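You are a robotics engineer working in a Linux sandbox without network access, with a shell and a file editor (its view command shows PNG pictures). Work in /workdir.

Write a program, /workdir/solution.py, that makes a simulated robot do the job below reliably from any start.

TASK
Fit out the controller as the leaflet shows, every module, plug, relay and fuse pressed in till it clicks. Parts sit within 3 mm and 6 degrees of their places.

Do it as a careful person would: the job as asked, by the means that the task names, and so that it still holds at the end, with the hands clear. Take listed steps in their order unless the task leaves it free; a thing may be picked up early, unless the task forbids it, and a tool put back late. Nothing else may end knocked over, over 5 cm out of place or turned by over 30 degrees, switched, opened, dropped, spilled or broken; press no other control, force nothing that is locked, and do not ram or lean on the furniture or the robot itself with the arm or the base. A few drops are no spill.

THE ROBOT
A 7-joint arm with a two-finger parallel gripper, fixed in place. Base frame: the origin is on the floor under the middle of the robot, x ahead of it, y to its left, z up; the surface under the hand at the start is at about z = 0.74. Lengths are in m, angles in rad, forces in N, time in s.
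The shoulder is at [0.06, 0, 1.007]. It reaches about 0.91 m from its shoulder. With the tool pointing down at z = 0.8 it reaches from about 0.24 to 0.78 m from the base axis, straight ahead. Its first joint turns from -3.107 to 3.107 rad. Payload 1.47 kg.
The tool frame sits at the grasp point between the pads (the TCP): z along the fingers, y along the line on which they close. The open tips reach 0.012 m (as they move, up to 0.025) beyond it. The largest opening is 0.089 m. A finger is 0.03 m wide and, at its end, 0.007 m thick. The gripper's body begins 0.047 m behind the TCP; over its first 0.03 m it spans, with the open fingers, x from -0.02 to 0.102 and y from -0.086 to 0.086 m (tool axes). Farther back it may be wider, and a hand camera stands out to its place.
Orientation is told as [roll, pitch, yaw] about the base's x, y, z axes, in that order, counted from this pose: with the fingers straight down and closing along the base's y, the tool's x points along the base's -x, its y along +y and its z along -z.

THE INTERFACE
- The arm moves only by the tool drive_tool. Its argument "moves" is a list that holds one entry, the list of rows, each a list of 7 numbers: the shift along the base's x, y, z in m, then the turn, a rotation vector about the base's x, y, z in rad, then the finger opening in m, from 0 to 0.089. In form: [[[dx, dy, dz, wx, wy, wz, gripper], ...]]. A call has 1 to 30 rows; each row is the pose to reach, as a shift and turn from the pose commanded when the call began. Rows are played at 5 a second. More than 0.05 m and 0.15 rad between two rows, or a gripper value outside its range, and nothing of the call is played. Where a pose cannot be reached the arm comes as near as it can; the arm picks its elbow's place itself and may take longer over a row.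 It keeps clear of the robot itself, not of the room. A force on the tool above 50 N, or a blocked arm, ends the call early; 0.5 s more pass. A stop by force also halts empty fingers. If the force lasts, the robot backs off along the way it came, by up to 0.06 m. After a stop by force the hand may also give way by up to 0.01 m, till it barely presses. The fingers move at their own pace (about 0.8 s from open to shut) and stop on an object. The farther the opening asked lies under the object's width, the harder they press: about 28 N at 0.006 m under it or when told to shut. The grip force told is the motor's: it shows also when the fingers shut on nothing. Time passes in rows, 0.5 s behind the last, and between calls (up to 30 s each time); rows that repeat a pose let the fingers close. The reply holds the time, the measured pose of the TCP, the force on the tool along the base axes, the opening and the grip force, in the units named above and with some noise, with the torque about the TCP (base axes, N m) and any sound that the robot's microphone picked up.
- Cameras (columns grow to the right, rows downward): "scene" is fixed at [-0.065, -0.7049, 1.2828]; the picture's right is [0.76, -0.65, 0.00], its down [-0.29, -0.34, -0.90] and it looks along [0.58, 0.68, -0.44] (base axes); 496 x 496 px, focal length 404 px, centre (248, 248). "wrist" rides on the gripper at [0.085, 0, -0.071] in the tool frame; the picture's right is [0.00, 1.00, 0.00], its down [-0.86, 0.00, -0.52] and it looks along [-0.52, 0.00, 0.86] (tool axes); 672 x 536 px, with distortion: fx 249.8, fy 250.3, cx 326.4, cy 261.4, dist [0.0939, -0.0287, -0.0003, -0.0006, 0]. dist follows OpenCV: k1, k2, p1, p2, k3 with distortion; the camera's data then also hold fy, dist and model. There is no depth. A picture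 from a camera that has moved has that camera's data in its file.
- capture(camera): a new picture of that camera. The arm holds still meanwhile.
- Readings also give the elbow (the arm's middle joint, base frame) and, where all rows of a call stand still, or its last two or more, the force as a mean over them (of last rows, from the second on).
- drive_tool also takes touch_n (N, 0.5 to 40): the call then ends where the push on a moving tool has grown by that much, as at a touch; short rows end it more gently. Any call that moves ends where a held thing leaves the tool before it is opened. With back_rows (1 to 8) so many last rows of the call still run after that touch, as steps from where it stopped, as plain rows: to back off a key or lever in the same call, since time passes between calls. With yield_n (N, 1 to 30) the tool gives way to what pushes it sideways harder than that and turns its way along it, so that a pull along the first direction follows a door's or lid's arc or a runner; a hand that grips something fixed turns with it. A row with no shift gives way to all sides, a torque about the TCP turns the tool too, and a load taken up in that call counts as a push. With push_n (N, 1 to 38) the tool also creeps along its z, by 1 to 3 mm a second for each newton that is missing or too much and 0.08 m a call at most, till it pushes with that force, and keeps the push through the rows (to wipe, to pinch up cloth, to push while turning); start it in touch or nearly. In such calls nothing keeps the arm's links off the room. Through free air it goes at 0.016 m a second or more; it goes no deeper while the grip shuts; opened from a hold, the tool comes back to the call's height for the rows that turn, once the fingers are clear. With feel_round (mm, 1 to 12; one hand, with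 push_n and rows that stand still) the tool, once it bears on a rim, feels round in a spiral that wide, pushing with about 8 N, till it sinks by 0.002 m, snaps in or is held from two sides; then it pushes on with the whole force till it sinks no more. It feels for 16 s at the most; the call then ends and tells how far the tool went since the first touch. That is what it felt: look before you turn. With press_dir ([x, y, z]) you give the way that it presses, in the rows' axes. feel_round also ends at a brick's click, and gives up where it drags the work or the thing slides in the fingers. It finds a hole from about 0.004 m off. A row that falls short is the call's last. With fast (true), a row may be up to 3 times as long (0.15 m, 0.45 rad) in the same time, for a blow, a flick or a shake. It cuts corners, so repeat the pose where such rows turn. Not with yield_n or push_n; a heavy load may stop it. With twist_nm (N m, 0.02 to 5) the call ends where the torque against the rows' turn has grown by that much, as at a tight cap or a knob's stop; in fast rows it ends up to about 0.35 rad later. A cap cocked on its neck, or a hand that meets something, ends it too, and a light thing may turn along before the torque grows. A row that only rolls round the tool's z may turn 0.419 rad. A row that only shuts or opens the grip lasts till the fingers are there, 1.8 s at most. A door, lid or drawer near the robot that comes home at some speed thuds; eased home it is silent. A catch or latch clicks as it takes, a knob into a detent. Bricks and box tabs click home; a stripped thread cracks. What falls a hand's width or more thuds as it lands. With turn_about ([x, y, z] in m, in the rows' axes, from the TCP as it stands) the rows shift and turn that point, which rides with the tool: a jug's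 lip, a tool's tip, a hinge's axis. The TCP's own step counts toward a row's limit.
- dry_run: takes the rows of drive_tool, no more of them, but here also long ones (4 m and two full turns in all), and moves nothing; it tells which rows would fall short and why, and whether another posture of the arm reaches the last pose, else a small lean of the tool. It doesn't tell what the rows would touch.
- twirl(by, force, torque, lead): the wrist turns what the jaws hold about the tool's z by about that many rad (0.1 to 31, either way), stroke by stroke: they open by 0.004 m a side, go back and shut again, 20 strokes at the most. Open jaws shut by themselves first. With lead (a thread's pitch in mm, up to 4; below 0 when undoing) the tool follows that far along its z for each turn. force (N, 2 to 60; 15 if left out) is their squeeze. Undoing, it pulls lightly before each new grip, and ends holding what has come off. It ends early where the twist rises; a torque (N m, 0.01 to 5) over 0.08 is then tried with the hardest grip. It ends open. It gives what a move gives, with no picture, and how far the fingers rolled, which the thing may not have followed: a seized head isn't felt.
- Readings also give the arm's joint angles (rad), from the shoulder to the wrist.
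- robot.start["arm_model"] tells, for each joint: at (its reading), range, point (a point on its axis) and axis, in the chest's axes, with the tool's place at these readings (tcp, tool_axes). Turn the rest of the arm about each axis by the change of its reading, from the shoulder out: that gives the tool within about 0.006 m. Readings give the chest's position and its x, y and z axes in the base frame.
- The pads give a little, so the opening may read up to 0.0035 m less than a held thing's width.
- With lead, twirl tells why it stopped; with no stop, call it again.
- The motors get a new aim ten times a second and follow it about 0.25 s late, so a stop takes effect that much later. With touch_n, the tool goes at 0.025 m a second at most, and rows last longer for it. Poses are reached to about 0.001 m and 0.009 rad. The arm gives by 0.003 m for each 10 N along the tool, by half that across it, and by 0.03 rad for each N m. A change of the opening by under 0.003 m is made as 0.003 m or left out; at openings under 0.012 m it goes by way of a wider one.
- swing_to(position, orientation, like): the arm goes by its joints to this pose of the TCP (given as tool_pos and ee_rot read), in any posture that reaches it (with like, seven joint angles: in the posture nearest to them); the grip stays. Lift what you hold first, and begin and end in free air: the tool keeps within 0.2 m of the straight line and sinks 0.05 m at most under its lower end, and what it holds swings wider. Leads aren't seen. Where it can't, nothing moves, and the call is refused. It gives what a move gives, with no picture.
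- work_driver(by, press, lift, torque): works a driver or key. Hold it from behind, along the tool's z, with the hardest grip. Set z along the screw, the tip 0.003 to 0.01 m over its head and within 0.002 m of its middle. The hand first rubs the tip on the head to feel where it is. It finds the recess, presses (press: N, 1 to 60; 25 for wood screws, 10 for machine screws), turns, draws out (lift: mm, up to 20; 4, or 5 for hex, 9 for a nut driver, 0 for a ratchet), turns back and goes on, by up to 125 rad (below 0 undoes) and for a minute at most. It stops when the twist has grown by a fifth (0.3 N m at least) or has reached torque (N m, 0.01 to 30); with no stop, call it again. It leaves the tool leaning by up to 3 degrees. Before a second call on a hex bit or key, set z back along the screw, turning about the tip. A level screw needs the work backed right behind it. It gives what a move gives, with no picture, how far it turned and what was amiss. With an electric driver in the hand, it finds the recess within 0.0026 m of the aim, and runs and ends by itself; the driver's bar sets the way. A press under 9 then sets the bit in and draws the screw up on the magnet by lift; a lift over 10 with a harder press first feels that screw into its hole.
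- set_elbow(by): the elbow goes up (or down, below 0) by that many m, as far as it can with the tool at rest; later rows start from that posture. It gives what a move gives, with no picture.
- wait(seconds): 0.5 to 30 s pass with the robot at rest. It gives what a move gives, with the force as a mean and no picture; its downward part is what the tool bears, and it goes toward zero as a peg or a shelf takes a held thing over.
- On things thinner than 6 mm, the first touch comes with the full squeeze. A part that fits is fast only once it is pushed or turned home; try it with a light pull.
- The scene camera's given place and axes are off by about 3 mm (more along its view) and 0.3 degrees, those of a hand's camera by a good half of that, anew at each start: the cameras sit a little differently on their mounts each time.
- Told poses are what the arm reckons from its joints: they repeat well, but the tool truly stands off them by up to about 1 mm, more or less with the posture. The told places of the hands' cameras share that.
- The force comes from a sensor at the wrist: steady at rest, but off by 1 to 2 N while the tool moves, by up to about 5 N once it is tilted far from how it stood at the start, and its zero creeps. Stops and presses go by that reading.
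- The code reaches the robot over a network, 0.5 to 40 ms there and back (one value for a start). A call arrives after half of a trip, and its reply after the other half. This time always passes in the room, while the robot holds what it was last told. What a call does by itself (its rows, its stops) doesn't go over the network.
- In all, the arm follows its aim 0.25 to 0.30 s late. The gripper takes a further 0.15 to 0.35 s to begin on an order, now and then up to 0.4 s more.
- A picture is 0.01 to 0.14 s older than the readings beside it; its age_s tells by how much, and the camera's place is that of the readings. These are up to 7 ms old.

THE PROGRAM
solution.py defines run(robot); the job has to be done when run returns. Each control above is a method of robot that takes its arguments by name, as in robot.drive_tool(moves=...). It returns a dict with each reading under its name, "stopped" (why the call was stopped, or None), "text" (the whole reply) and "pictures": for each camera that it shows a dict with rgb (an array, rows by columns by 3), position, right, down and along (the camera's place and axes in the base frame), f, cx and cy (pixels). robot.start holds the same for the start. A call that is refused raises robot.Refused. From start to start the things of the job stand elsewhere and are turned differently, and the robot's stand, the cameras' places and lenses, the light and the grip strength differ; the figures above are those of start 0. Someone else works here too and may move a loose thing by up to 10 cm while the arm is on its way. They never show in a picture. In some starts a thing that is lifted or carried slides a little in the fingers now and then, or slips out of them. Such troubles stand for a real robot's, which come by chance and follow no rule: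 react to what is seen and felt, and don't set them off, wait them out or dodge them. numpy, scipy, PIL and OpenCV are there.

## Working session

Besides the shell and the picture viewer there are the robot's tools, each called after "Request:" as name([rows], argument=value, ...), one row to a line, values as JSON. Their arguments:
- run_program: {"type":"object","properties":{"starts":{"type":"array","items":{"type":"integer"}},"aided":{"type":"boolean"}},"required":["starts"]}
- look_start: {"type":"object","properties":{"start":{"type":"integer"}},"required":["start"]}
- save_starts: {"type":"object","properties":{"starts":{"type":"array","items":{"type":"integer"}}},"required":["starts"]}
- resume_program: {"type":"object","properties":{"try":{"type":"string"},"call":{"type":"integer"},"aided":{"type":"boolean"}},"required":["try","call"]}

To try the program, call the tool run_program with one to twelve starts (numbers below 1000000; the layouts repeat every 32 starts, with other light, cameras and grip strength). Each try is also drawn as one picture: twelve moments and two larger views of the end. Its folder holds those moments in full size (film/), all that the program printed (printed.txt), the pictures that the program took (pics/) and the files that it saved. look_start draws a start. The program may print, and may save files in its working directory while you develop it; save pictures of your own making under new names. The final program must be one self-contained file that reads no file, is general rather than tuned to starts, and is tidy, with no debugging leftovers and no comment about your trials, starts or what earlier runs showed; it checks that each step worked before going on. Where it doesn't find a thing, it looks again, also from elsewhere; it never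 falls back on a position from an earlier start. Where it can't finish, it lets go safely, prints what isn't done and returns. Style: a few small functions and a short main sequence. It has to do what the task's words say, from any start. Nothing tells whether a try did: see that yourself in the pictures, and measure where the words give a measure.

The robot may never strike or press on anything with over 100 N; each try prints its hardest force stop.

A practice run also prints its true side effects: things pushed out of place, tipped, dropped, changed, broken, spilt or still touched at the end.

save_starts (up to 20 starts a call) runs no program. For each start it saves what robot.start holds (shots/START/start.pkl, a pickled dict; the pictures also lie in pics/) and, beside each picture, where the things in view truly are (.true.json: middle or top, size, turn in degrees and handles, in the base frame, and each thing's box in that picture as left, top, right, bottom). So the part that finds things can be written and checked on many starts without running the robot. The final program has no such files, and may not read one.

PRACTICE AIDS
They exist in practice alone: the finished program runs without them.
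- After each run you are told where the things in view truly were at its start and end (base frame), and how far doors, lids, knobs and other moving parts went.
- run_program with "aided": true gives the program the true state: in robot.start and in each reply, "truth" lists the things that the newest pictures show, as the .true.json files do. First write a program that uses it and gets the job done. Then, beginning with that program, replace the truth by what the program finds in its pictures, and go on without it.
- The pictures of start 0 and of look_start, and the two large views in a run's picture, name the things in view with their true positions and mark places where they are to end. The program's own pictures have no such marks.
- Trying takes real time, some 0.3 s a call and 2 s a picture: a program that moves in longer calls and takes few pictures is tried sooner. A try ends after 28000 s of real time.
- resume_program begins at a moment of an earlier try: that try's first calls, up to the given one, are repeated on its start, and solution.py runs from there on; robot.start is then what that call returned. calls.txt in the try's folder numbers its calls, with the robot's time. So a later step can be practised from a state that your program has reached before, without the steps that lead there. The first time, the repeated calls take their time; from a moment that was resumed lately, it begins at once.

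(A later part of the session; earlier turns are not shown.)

View /workdir/v/a.png

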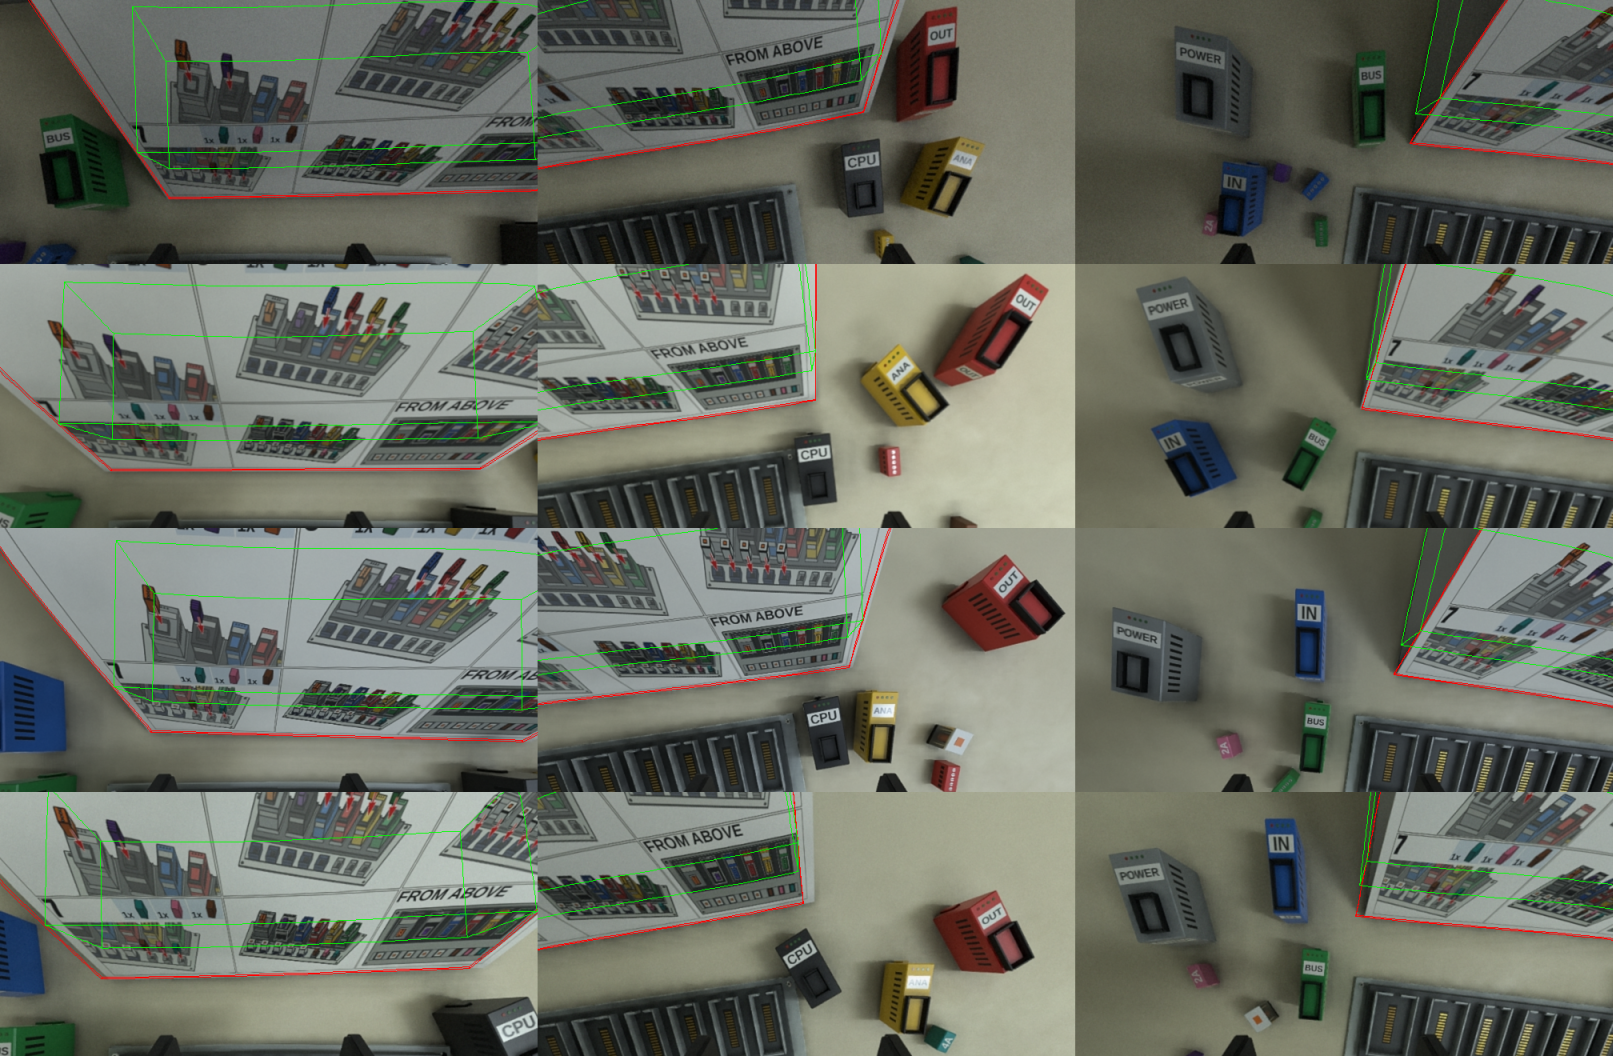

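```bash
cd /workdir && ls -la . src && wc -l src/*.py && cat src/10_model.py src/15_kit.py
```

```text
.:
total 148
drwxr-xr-x 10 agent agent  4096 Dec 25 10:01 .
drwxr-xr-x 22 root  root   4096 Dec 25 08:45 ..
drwxr-xr-x  2 agent agent  4096 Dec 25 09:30 __pycache__
-rw-r--r--  1 agent agent  2767 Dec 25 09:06 ba.py
-rw-r--r--  1 agent agent   176 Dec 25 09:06 cam4.npy
-rw-r--r--  1 agent agent  2392 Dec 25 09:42 col.py
-rw-r--r--  1 agent agent  1261 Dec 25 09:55 col2.py
-rw-r--r--  1 agent agent  1060 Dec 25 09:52 dev.py
-rw-r--r--  1 agent agent  1300 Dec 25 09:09 dims.py
-rw-r--r--  1 agent agent  3653 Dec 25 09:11 dims2.py
-rw-r--r--  1 agent agent  1323 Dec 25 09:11 dims3.py
-rw-r--r--  1 agent agent   547 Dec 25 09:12 dims4.py
-rw-r--r--  1 agent agent  3577 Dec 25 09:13 exp1.py
-rw-r--r--  1 agent agent  3960 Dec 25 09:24 exp2.py
-rw-r--r--  1 agent agent  5059 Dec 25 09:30 exp3.py
-rw-r--r--  1 agent agent  1610 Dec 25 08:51 lib0.py
-rw-r--r--  1 agent agent  3117 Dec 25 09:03 lib1.py
drwxr-xr-x  2 agent agent  4096 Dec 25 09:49 old
drwxr-xr-x  2 agent agent  4096 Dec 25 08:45 pics
drwxr-xr-x 24 agent agent  4096 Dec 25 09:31 runs
drwxr-xr-x 18 agent agent  4096 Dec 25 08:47 shots
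-rw-r--r--  1 agent agent 16430 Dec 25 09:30 solution.py
drwxr-xr-x  2 agent agent  4096 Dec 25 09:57 src
drwxr-xr-x  3 agent agent  4096 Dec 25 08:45 start0
-rw-r--r--  1 agent agent  1647 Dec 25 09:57 tfind.py
-rw-r--r--  1 agent agent   791 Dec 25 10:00 thue.py
-rw-r--r--  1 agent agent   873 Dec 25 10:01 tleaf.py
-rw-r--r--  1 agent agent  1014 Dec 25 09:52 tplan.py
drwxr-xr-x  2 agent agent  4096 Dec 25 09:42 v
-rw-r--r--  1 agent agent  1504 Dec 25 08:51 viz.py
-rw-r--r--  1 agent agent  1144 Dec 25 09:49 zoom.py
-rw-r--r--  1 agent agent  1210 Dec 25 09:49 zoom2.py

src:
total 60
drwxr-xr-x  2 agent agent  4096 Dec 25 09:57 .
drwxr-xr-x 10 agent agent  4096 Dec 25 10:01 ..
-rw-r--r--  1 agent agent  5283 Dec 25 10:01 10_model.py
-rw-r--r--  1 agent agent  4354 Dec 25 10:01 15_kit.py
-rw-r--r--  1 agent agent  6474 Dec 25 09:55 20_arm.py
-rw-r--r--  1 agent agent  6594 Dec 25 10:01 30_vision.py
-rw-r--r--  1 agent agent 10474 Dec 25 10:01 35_fit.py
-rw-r--r--  1 agent agent  7575 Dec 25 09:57 40_plan.py
  146 src/10_model.py
   76 src/15_kit.py
  144 src/20_arm.py
  134 src/30_vision.py
  197 src/35_fit.py
  145 src/40_plan.py
  842 total
"""Fit out the controller: modules, supply plug and key, terminal plugs, relays and fuses.

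The wrist camera finds the board, the leaflet and the loose parts. Each part is then picked,
measured in the hand and pushed home until it snaps. A part that has been moved or has slipped
is looked for again, and is set down in a better way first if it cannot go in as it lies.
"""
import itertools
from collections import namedtuple
from functools import cached_property

import cv2
import numpy as np
from scipy import ndimage
from scipy.optimize import least_squares
from scipy.spatial.transform import Rotation

MM = 0.001
TABLE = 0.74
UP = np.array([0.0, 0.0, 1.0])
RANDOM = np.random.default_rng(0)


class Trouble(Exception):
    """A step did not work out as planned."""


# ---------------------------------------------------------------- geometry
# A pose is a 4 x 4 matrix. Most of these functions also take stacks of poses.

Box = namedtuple("Box", "pose half")
inverse = np.linalg.inv


def pose(position=(0, 0, 0), axes=np.eye(3)):
    matrix = np.zeros(np.broadcast_shapes(np.shape(position)[:-1], np.shape(axes)[:-2]) + (4, 4))
    matrix[..., :3, :3], matrix[..., :3, 3], matrix[..., 3, 3] = axes, position, 1
    return matrix


def turn(vector):
    return Rotation.from_rotvec(vector).as_matrix()


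def turn_between(start, end):
    return Rotation.from_matrix(end[..., :3, :3] @ start[:3, :3].T).as_rotvec()


def apart(first, second):
    """The distance and the angle between two poses."""
    return length(first[:3, 3] - second[:3, 3]), length(turn_between(first, second))


def apply(frame, points):
    return np.swapaxes(frame[..., :3, :3] @ np.swapaxes(points, -1, -2) + frame[..., :3, 3:], -1, -2)


def raised(frame, height):
    return pose(UP * height) @ frame


def length(vectors):
    return np.sqrt(np.einsum("...i,...i", vectors, vectors))


def unit(vectors):
    return vectors / (length(vectors)[..., None] + 1e-12)


def heading(vectors):
    return np.arctan2(vectors[..., 1], vectors[..., 0])


def wrapped(angle):
    return (angle + np.pi) % (2 * np.pi) - np.pi


def grid(*ticks):
    return np.stack(np.meshgrid(*ticks, indexing="ij"), -1).reshape(-1, len(ticks))


def span(low, high):
    """The box between two corners given in mm."""
    low, high = np.array(low) * MM, np.array(high) * MM
    return Box(pose((low + high) / 2), np.abs(high - low) / 2)


def collar(x, y, long, wide, foot, top):
    """The four walls of a socket for a part of that length and width, all in mm."""
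    a, b, wall = long / 2 + 0.4, wide / 2 + 0.4, 2.9
    return [box for s in (-1, 1) for box in (
        span((x + s * a, y - b - wall, foot), (x + s * (a + wall), y + b + wall, top)),
        span((x - a - wall, y + s * b, foot), (x + a + wall, y + s * (b + wall), top)))]


def placed(frame, boxes):
    return [Box(frame @ box.pose, box.half) for box in boxes]


def outside(points, box):
    """How far points lie outside a box."""
    local = (points - box.pose[:3, 3]) @ box.pose[:3, :3]
    return length(np.maximum(np.abs(local) - box.half, 0))


def separation(poses, halves, box):
    """The widest gap between each of some boxes and another, over the separating axes."""
    local = inverse(box.pose) @ poses
    own = np.swapaxes(local[:, :3, :3], 1, 2)
    other = np.broadcast_to(np.eye(3), own.shape)
    crossed = np.cross(own[:, :, None], other[:, None]).reshape(-1, 9, 3)
    axes = np.concatenate([own, other, unit(crossed)], 1)
    extent = np.abs(axes) @ box.half + (np.abs(axes @ local[:, :3, :3]) * halves[:, None]).sum(-1)
    return (np.abs(axes @ local[:, :3, 3:])[..., 0] - extent).max(1)


def clearance(frames, riding, fixed, limit=0.02):
    """For each frame, how far the boxes that ride on it stay from the fixed ones, up to a limit."""
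    poses = frames[:, None] @ np.array([box.pose for box in riding])
    halves = np.array([box.half for box in riding])
    centres, radii = poses[..., :3, 3], length(halves)
    middle = centres.mean((0, 1))
    extent = (length(centres - middle) + radii).max()
    least = np.full(len(frames), limit)
    for box in fixed:
        if outside(middle, box) < extent + limit:
            at, which = np.nonzero((outside(centres, box) - radii < least[:, None]) & (least[:, None] > 0))
            if len(at):
                np.minimum.at(least, at, separation(poses[at, which], halves[which], box))
    return least


def hidden(eye, points, boxes):
    """Which points have a box between them and the eye."""
    blocked = np.zeros(len(points), bool)
    centres = np.array([box.pose[:3, 3] for box in boxes]).reshape(-1, 3) - eye
    cones = length(centres) ** 2 - np.array([box.half @ box.half for box in boxes])
    within = centres @ unit(points - eye).T > np.where(cones > 0, np.sqrt(np.abs(cones)), -np.inf)[:, None]
    for k in np.flatnonzero(within.any(1)):
        axes, half, near = boxes[k].pose[:3, :3].T, boxes[k].half[:, None], np.flatnonzero(within[k])
        origin, way = -axes @ centres[k, :, None], axes @ (points[near] - eye).T + 1e-12
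        a, b = (-half - origin) / way, (half - origin) / way
        enter, leave = np.minimum(a, b).max(0), np.maximum(a, b).min(0)
        blocked[near[(enter < leave) & (enter < 1) & (leave > 0)]] = True
    return blocked


# ---------------------------------------------------------------- the kit and the leaflet's steps
# A part's frame is at its middle, x towards the board's rear and z up. The board's frame is on the
# table under the middle of the module row. Measures are given in mm; a seat is where a foot goes.

class Kind:
    """One sort of part: its body, what stands out from it and the marks on its faces."""

    def __init__(self, name, colour, size, depth, seats, extras=(), marks=()):
        self.name, self.colour, self.size, self.depth = name, colour, np.array(size) * MM, depth * MM
        self.seats = [pose(np.array(seat) * MM + UP * self.size[2] / 2) for seat in seats]
        self.body, self.extras, self.marks = Box(pose(), self.size / 2), list(extras), list(marks)
        self.bulk = [self.body] + self.extras
        self.keyed = bool(extras)

    @cached_property
    def grips(self):
        return [grip_table(self, axis) for axis in range(3)]

    @cached_property
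    def skin(self):
        return skin_points(self)

    @cached_property
    def outline(self):
        return edge_points(self)


def module(name, colour, width, y, socket):
    side = width / 2
    walls = collar(-16, 0, *socket, 28, 35)
    marks = [("white", span((13, 2.5 - side, 28), (27, side - 2.5, 28.5))),
             (None, span((-40.5, 2.5 - side, 3), (-40, side - 2.5, 17))),
             (colour, span((-19.3 - socket[0] / 2, -3.3 - socket[1] / 2, 28),
                            (-12.7 + socket[0] / 2, 3.3 + socket[1] / 2, 35)))]
    marks += [(colour, span((x - 1, -side - 0.1, 3), (x + 1, side + 0.1, 19))) for x in range(-28, 29, 7)]
    return Kind(name, colour, (80, width, 56), 10, [(0, y, 16)], walls + [span((40, -4, -28), (43, 4, -4))], marks)


def plug(name, colour, long, y):
    poles = np.linspace(4 - long / 2, long / 2 - 4, round(long / 7)) * 0.92
    marks = [(colour, span((x - 2, -2, 13), (x + 2, 2, 13.2))) for x in poles]
    marks += [(colour, span((x - 2, -8.1, 2), (x + 2, 8.1, 7))) for x in poles]
    return Kind(name, colour, (long, 16, 26), 7, [(-16, y, 72)], marks=marks)


def fuse(name, colour, y):
    return Kind(name, colour, (28, 14, 28), 8, [(-105, y, 18)], marks=[("white", span((-8, -4, 14), (8, 4, 14.2)))])


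KEY = Kind("memory key", "purple", (22, 14, 26), 7, [(-16, 68, 72)],
           marks=[("purple", span((x - 0.6, -7.7, -3), (x + 0.6, 7.7, 13.5))) for x in (-6, 0, 6)])
RELAY = Kind("relay", "amber", (28, 22, 36), 8, [(-105, y, 18) for y in (152, 106, 60, 14, -32)],
             marks=[("white", span((-14, -11, 16), (14, 11, 18.2))), ("black", span((-14, -11, -18.2), (14, 11, -13))),
                    ("orange", span((-5, -4, 18), (5, 4, 19)))])
MODULES = [module("power module", "grey", 48, 136, (28, 16)), module("processor module", "black", 40, 68, (22, 14)),
           module("input module", "blue", 28, 10, (36, 16)), module("output module", "red", 28, -42, (36, 16)),
           module("analogue module", "yellow", 28, -94, (36, 16)), module("bus module", "green", 28, -146, (36, 16))]
PLUGS = [plug("supply plug", "orange", 28, 136), KEY, plug("blue plug", "blue", 36, 10), plug("red plug", "red", 36, -42),
         plug("yellow plug", "yellow", 36, -94), plug("green plug", "green", 36, -146)]
FUSES = [fuse("1 A fuse", "brown", -80), fuse("2 A fuse", "pink", -119), fuse("4 A fuse", "teal", -158)]
ORDER = MODULES + PLUGS + [RELAY] + FUSES

SOCKETS = [(seat[:3, 3] / MM - UP * kind.size[2] / MM / 2, kind.size / MM)
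           for kind in MODULES + [RELAY] + FUSES for seat in kind.seats]
BOARD = [span((-140, -183, 0), (58, 183, 3)), span((-62, -170, 0), (46, 170, 16))]
BOARD += [wall for (x, y, _), size in SOCKETS for wall in collar(x, y, *size[:2], 3, 26)]
CONTACTS = [(foot + np.outer(np.arange(count) * 4 - 2 * count + 1, (1, 0, 0))) * MM
            for foot, size in SOCKETS for count in [13 if size[0] > 50 else 4]]
SHEET = Kind("leaflet", "white", (2, 420, 297), 0, [])
SHEET.seats = [pose(axes=turn((0, np.pi / 6, 0))) @ pose(UP * SHEET.size[2] / 2)]
LEAFLET = placed(SHEET.seats[0], [span((-4, -213, -149), (10, 213, 152))])
LEAFLET += [span((foot * 0.58 + 35, -210, foot), (160, 210, foot + 60)) for foot in (0, 60, 120)]
ROOM = [span((200, -900, 600), (1200, 900, TABLE / MM)), span((200, 620, 700), (1200, 900, 1500)),
        span((1050, -900, 700), (1200, 900, 1500))]
```

```bash
cd /workdir && cat src/20_arm.py src/30_vision.py
```

```text
# ---------------------------------------------------------------- the hand and the arm

OPEN = 0.089
LEVEL = np.diag([-1.0, 1.0, -1.0])
CAMERA = np.array([0.085, 0.0, -0.071])
SHOULDER = np.array([0.06, 0.0, 1.007])
REACH = 0.638


def attitude(yaw, pitch):
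    """Tool axes with the camera ahead along yaw and the fingers leaning ahead by pitch."""
    return Rotation.from_euler("ZY", [yaw, -pitch]).as_matrix() @ np.diag([1.0, -1.0, -1.0])


def tip_length(gap):
    """How far the fingertips reach beyond the TCP; they swing on links."""
    return np.sqrt(0.055 ** 2 - (gap / 2 - 0.009) ** 2) - 0.030


def finger_boxes(gap):
    y, tip = gap / 2 / MM, tip_length(gap) / MM
    pieces = [(15.5, 7, tip - 42, tip), (9.5, 13.5, tip - 45, tip - 12),
              (16, 18, tip - 58, tip - 40), (12, 32, tip - 72, tip - 55)]
    return [span((-x, side * y, top), (x, side * (y + thick), end))
            for x, thick, top, end in pieces for side in (-1, 1)]


def palm_boxes(gap):
    y = gap / 2 / MM + 44
    return [span((-8, -y, -85), (8, y, -52)), span((-22, -52, -80), (22, 52, -47)),
            span((-38, -52, -160), (38, 52, -80))]


def hand_boxes(gap):
    return finger_boxes(gap) + palm_boxes(gap) + [
        span((-61, -25, -120), (-30, 25, -69)), span((-48, -48, -290), (48, 48, -160)),
        span((72, -20, -102), (116, 20, -57)), span((72, -20, -60), (103, 20, -47)),
        span((35, -11, -128), (83, 11, -82))]


def stretch(tools):
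    """The distance from the shoulder to the wrist; the arm is straight at 0.649."""
    flange = tools[..., :3, 3] - 0.247 * tools[..., :3, 2] - SHOULDER
    along = (flange * tools[..., :3, 2]).sum(-1)
    return np.hypot(along, np.sqrt((flange ** 2).sum(-1) - along ** 2) - 0.076)


def twist(tools):
    """How far the hand is turned from having its camera on the far side."""
    bearing = heading(tools[..., :3, 3] - 0.247 * tools[..., :3, 2] - SHOULDER)
    return wrapped(bearing - heading(tools[..., :3, 1]) - np.pi / 2)


class Kinematics:
    """The arm's joints, as told at the start."""

    def __init__(self, start):
        model, chest = start["arm_model"], np.array(start["chest position"])
        self.at, self.range = np.array(model["at"]), np.array(model["range"])
        self.points, self.axes = np.array(model["point"]) + chest, unit(np.array(model["axis"]))
        self.tool = pose(np.array(model["tcp"]) + chest,
                         Rotation.from_matrix(np.transpose(model["tool_axes"])).as_matrix())

    def forward(self, joints):
        """The tool's pose and its Jacobian."""
        spins = turn(self.axes * (joints - self.at)[:, None])
        links = pose(self.points - (spins @ self.points[..., None])[..., 0], spins)
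        frames = np.array(list(itertools.accumulate(links, np.matmul)))
        tool = frames[-1] @ self.tool
        axes = (frames[:, :3, :3] @ self.axes[..., None])[..., 0]
        levers = tool[:3, 3] - apply(frames, self.points[:, None])[:, 0]
        return tool, np.vstack([np.cross(axes, levers).T, axes.T])

    def solve(self, goal):
        """Joints for a tool pose with the elbow up and the forearm little twisted, or None."""
        if stretch(goal) > REACH + 0.005:
            return None
        bearing = heading(goal[:3, 3] - 0.247 * goal[:3, 2] - SHOULDER)
        joints, ease = np.array([bearing, 0.2, 0, 1.6, 0, 1.2, twist(goal)]), np.array([1, 1, 0.3, 1, 0.6, 1, 1])
        for _ in range(60):
            tool, jacobian = self.forward(joints)
            error = np.r_[goal[:3, 3] - tool[:3, 3], turn_between(tool, goal)]
            if np.abs(error).max() < 3e-4:
                inside = (joints > self.range[:, 0] + 0.15) & (joints < self.range[:, 1] - 0.15)
                return joints if inside.all() else None
            jacobian = jacobian * ease
            step = ease * (jacobian.T @ np.linalg.solve(jacobian @ jacobian.T + 1e-4 * np.eye(6), error))
            joints = joints + step * min(1, 0.3 / np.abs(step).max())
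        return None

    def sweep(self, first, last):
        """The tool's poses along a swing between two sets of joints."""
        count = int(np.abs(last - first)[:6].max() / 0.025 + abs(last - first)[6] / 0.1) + 2
        return np.array([self.forward(joints)[0] for joints in np.linspace(first, last, count)])


class Arm:
    """Moves the tool to poses of the base frame and keeps the newest readings."""

    def __init__(self, robot):
        self.robot, self.kinematics = robot, Kinematics(robot.start)
        self.opening = min(OPEN, robot.start["finger_gap"])
        self.note(robot.start)
        self.aim = self.tool

    def note(self, reply):
        self.tool = pose(reply["tool_pos"], Rotation.from_euler("xyz", reply["ee_rot"]).as_matrix() @ LEVEL)
        self.joints, self.force = np.array(reply["joint angles"]), np.array(reply["force"])
        self.gap, self.stopped = reply["finger_gap"], reply["stopped"]
        self.snapped = any(line.startswith("heard") and ("snap" in line or "click" in line)
                           for line in reply["text"].splitlines())

    def play(self, rows, **options):
        rows = [[float(value) for value in row] + [self.opening] for row in rows]
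        self.note(self.robot.drive_tool(moves=[rows], **options))

    def settle(self, goal):
        distance, angle = apart(self.tool, goal)
        arrived = distance < 0.003 and angle < 0.03 and not self.stopped
        self.aim = goal if arrived else self.tool
        return arrived

    def drive(self, goal, **options):
        """Go straight to a pose; tell whether the tool got there."""
        way = np.r_[goal[:3, 3] - self.tool[:3, 3], turn_between(self.aim, goal)]
        count = int(max(np.linalg.norm(way[:3]) / 0.03, np.linalg.norm(way[3:]) / 0.12)) + 1
        self.play([way * k / count for k in range(1, count + 1)] + [way], **options)
        return self.settle(goal)

    def swing(self, goal, joints):
        """Go to a pose by the joints; tell whether the tool got there."""
        angles = Rotation.from_matrix(goal[:3, :3] @ LEVEL).as_euler("xyz")
        try:
            self.note(self.robot.swing_to(position=goal[:3, 3].tolist(), orientation=angles.tolist(),
                                          like=joints.tolist()))
        except self.robot.Refused:
            return False
        return self.settle(goal)

    def set_fingers(self, opening):
        self.opening = float(np.clip(opening, 0, OPEN))
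        self.play([np.zeros(6)])


# ---------------------------------------------------------------- pictures

TABLE_TINT = np.array([1.045, 1.0, 0.9], np.float32)
HUES = {"red": (3, 11, 0.35), "orange": (20, 10, 0.42), "brown": (18, 12, 0.3), "yellow": (45, 11, 0.4),
        "green": (128, 30, 0.28), "teal": (178, 18, 0.28), "blue": (219, 15, 0.35), "purple": (268, 22, 0.28),
        "pink": (340, 14, 0.25)}


def ramp(values, low, high):
    return np.clip((values - low) / (high - low), 0, 1)


def blur(image, sigma):
    return cv2.GaussianBlur(image, (0, 0), sigma)


def sample(image, pixels):
    """The image's values at pixel positions, 0 outside it."""
    flat = pixels.reshape(-1, 2).astype(np.float32)
    padded = np.resize(flat, (len(flat) // 1024 + 1, 1024, 2))
    values = cv2.remap(image, padded, None, cv2.INTER_LINEAR)
    return values.reshape((-1,) + image.shape[2:])[:len(flat)].reshape(pixels.shape[:-1] + image.shape[2:])


class Eye:
    """The wrist camera: how it sits on its mount, and the table's colour in its pictures."""

    def __init__(self, picture):
        self.lens = np.array([[picture["f"], 0, picture["cx"]], [0, picture["fy"], picture["cy"]], [0, 0, 1]])
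        self.distortion, self.shape = np.array(picture["dist"], float), picture["rgb"].shape[:2]
        self.coarse = grid(np.arange(0.5, self.shape[0], 2), np.arange(0.5, self.shape[1], 2))[:, ::-1]
        plane = cv2.undistortPoints(self.coarse[:, None].copy(), self.lens, self.distortion)[:, 0]
        self.rays = unit(np.c_[plane, np.ones(len(plane))])
        self.mount, self.table = pose(), None

    def project(self, points):
        """Pixels of points given in the camera's frame."""
        depth = np.maximum(points[..., 2], 1e-3)
        x, y = points[..., 0] / depth, points[..., 1] / depth
        k1, k2, p1, p2, k3 = self.distortion
        r2 = np.minimum(x * x + y * y, 3.0)
        gain = 1 + r2 * (k1 + r2 * (k2 + r2 * k3)) + 2 * (p1 * y + p2 * x) * (r2 < 3)
        return np.stack([self.lens[0, 0] * (x * gain + p2 * r2) + self.lens[0, 2],
                         self.lens[1, 1] * (y * gain + p1 * r2) + self.lens[1, 2]], -1)

    def spread(self, coarse):
        """A picture-sized map from values on the coarse rays."""
        return cv2.resize(coarse.astype(np.float32).reshape(self.shape[0] // 2, -1), self.shape[::-1])


class View:
    """One picture, with the maps that are drawn from it."""

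    def __init__(self, eye, picture, tool, gap):
        self.eye, self.image, self.colours = eye, picture["rgb"].astype(np.float32), {}
        axes = Rotation.from_matrix(np.transpose([picture["right"], picture["down"], picture["along"]]))
        self.told = pose(picture["position"], axes.as_matrix())
        self.hand = placed(tool, finger_boxes(gap) + palm_boxes(gap))

    @property
    def camera(self):
        return self.told @ self.eye.mount

    def project(self, points):
        return self.eye.project(apply(inverse(self.camera), points))

    def covered(self, boxes, margin=0.002):
        """The pixels on which any of these boxes show."""
        far = apply(self.camera, self.eye.rays)
        return self.eye.spread(hidden(self.camera[:3, 3], far, [Box(b.pose, b.half + margin) for b in boxes]))

    @cached_property
    def open(self):
        """The pixels that the hand leaves free."""
        return 1 - self.covered(self.hand)

    @cached_property
    def on_table(self):
        rays = self.eye.rays @ self.camera[:3, :3].T
        hits = self.camera[:3, 3] + rays * (TABLE - self.camera[2, 3]) / np.minimum(rays[:, 2:], -1e-3)
        return self.eye.spread((np.abs(hits[:, 0] - 0.62) < 0.39) & (np.abs(hits[:, 1] + 0.01) < 0.61))

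    @cached_property
    def tones(self):
        """Hue, saturation, brightness against the table nearby, and how much bluer than the table."""
        image = blur(self.image, 0.8) / self.eye.table
        logs = np.log(image + 0.04)
        blueness = logs[..., 2] - (logs[..., 0] + logs[..., 1]) / 2
        bare = (np.abs(blueness) < 0.06) * (np.abs(logs[..., 0] - logs[..., 1]) < 0.05) * self.open * self.on_table
        total, count = (blur(cv2.resize(m, None, fx=1 / 8, fy=1 / 8, interpolation=cv2.INTER_AREA), 6)
                        for m in (bare * image[..., 1], bare))
        light = cv2.resize((total + 0.008) / (count + 0.01), self.eye.shape[::-1])
        hue, saturation, value = cv2.split(cv2.cvtColor(image * TABLE_TINT, cv2.COLOR_RGB2HSV))
        return hue, saturation, value / light, blueness

    def colour(self, name):
        """For each pixel, from -1 to 1, how surely it has that colour."""
        if name not in self.colours:
            self.colours[name] = (colour_evidence(name, *self.tones) * self.open).astype(np.float32)
        return self.colours[name]

    @cached_property
    def slopes(self):
        """The picture's structure tensor, scaled so that faint and strong edges weigh much alike."""
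        image = blur(np.sqrt(self.image + 4), 0.7)
        dx, dy = (cv2.Sobel(image, cv2.CV_32F, *order, scale=1 / 8) for order in ((1, 0), (0, 1)))
        tensor = np.stack([(dx * dx).sum(-1), 2 * (dx * dy).sum(-1), (dy * dy).sum(-1)], -1)
        strength = np.sqrt(tensor[..., 0] + tensor[..., 2])
        peak = blur(cv2.dilate(strength, np.ones((5, 5))), 1.2)
        tensor /= (peak + 2 * np.median(strength) + 0.12)[..., None] ** 2
        return np.dstack([tensor, np.ones_like(peak)])


def colour_evidence(name, hue, saturation, value, blueness):
    neutral = ramp(blueness, 0.04, 0.09) * ramp(saturation, 0.32, 0.22)
    if name == "white":
        bright = blur(cv2.dilate(value, np.ones((3, 3))), 1)
        return neutral * (1 + ramp(bright, 0.5, 0.9)) - 1
    if name == "grey":
        against = np.maximum(ramp(saturation, 0.25, 0.4), ramp(value, 0.7, 0.9) * (1 - neutral))
        return neutral * ramp(value, 1.1, 0.9) * ramp(value, 0.3, 0.55) - against
    if name == "black":
        return 2 * ramp(value, 0.6, 0.35) * ramp(saturation * value, 0.16, 0.09) - 1
    if name == "amber":
        tinted = ramp(saturation, 0.25, 0.4) * ramp(np.abs(hue - 38), 28, 18)
        return 0.5 * np.maximum(tinted, 0.5 * ramp(value, 0.7, 0.4)) - 0.5 * ramp(value, 0.75, 0.95) * (1 - tinted)
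    middle, width, least = HUES[name]
    match = ramp(np.abs((hue - middle + 180) % 360 - 180), width + 3, width - 3)
    match *= ramp(saturation, least - 0.08, least + 0.08)
    if name in ("orange", "brown"):
        match *= ramp(value, 0.3, 0.6) if name == "orange" else ramp(value, 1.1, 0.8)
    return (match - (1 - match) * (1 - 0.7 * neutral)) * ramp(value, 0.08, 0.25)
```

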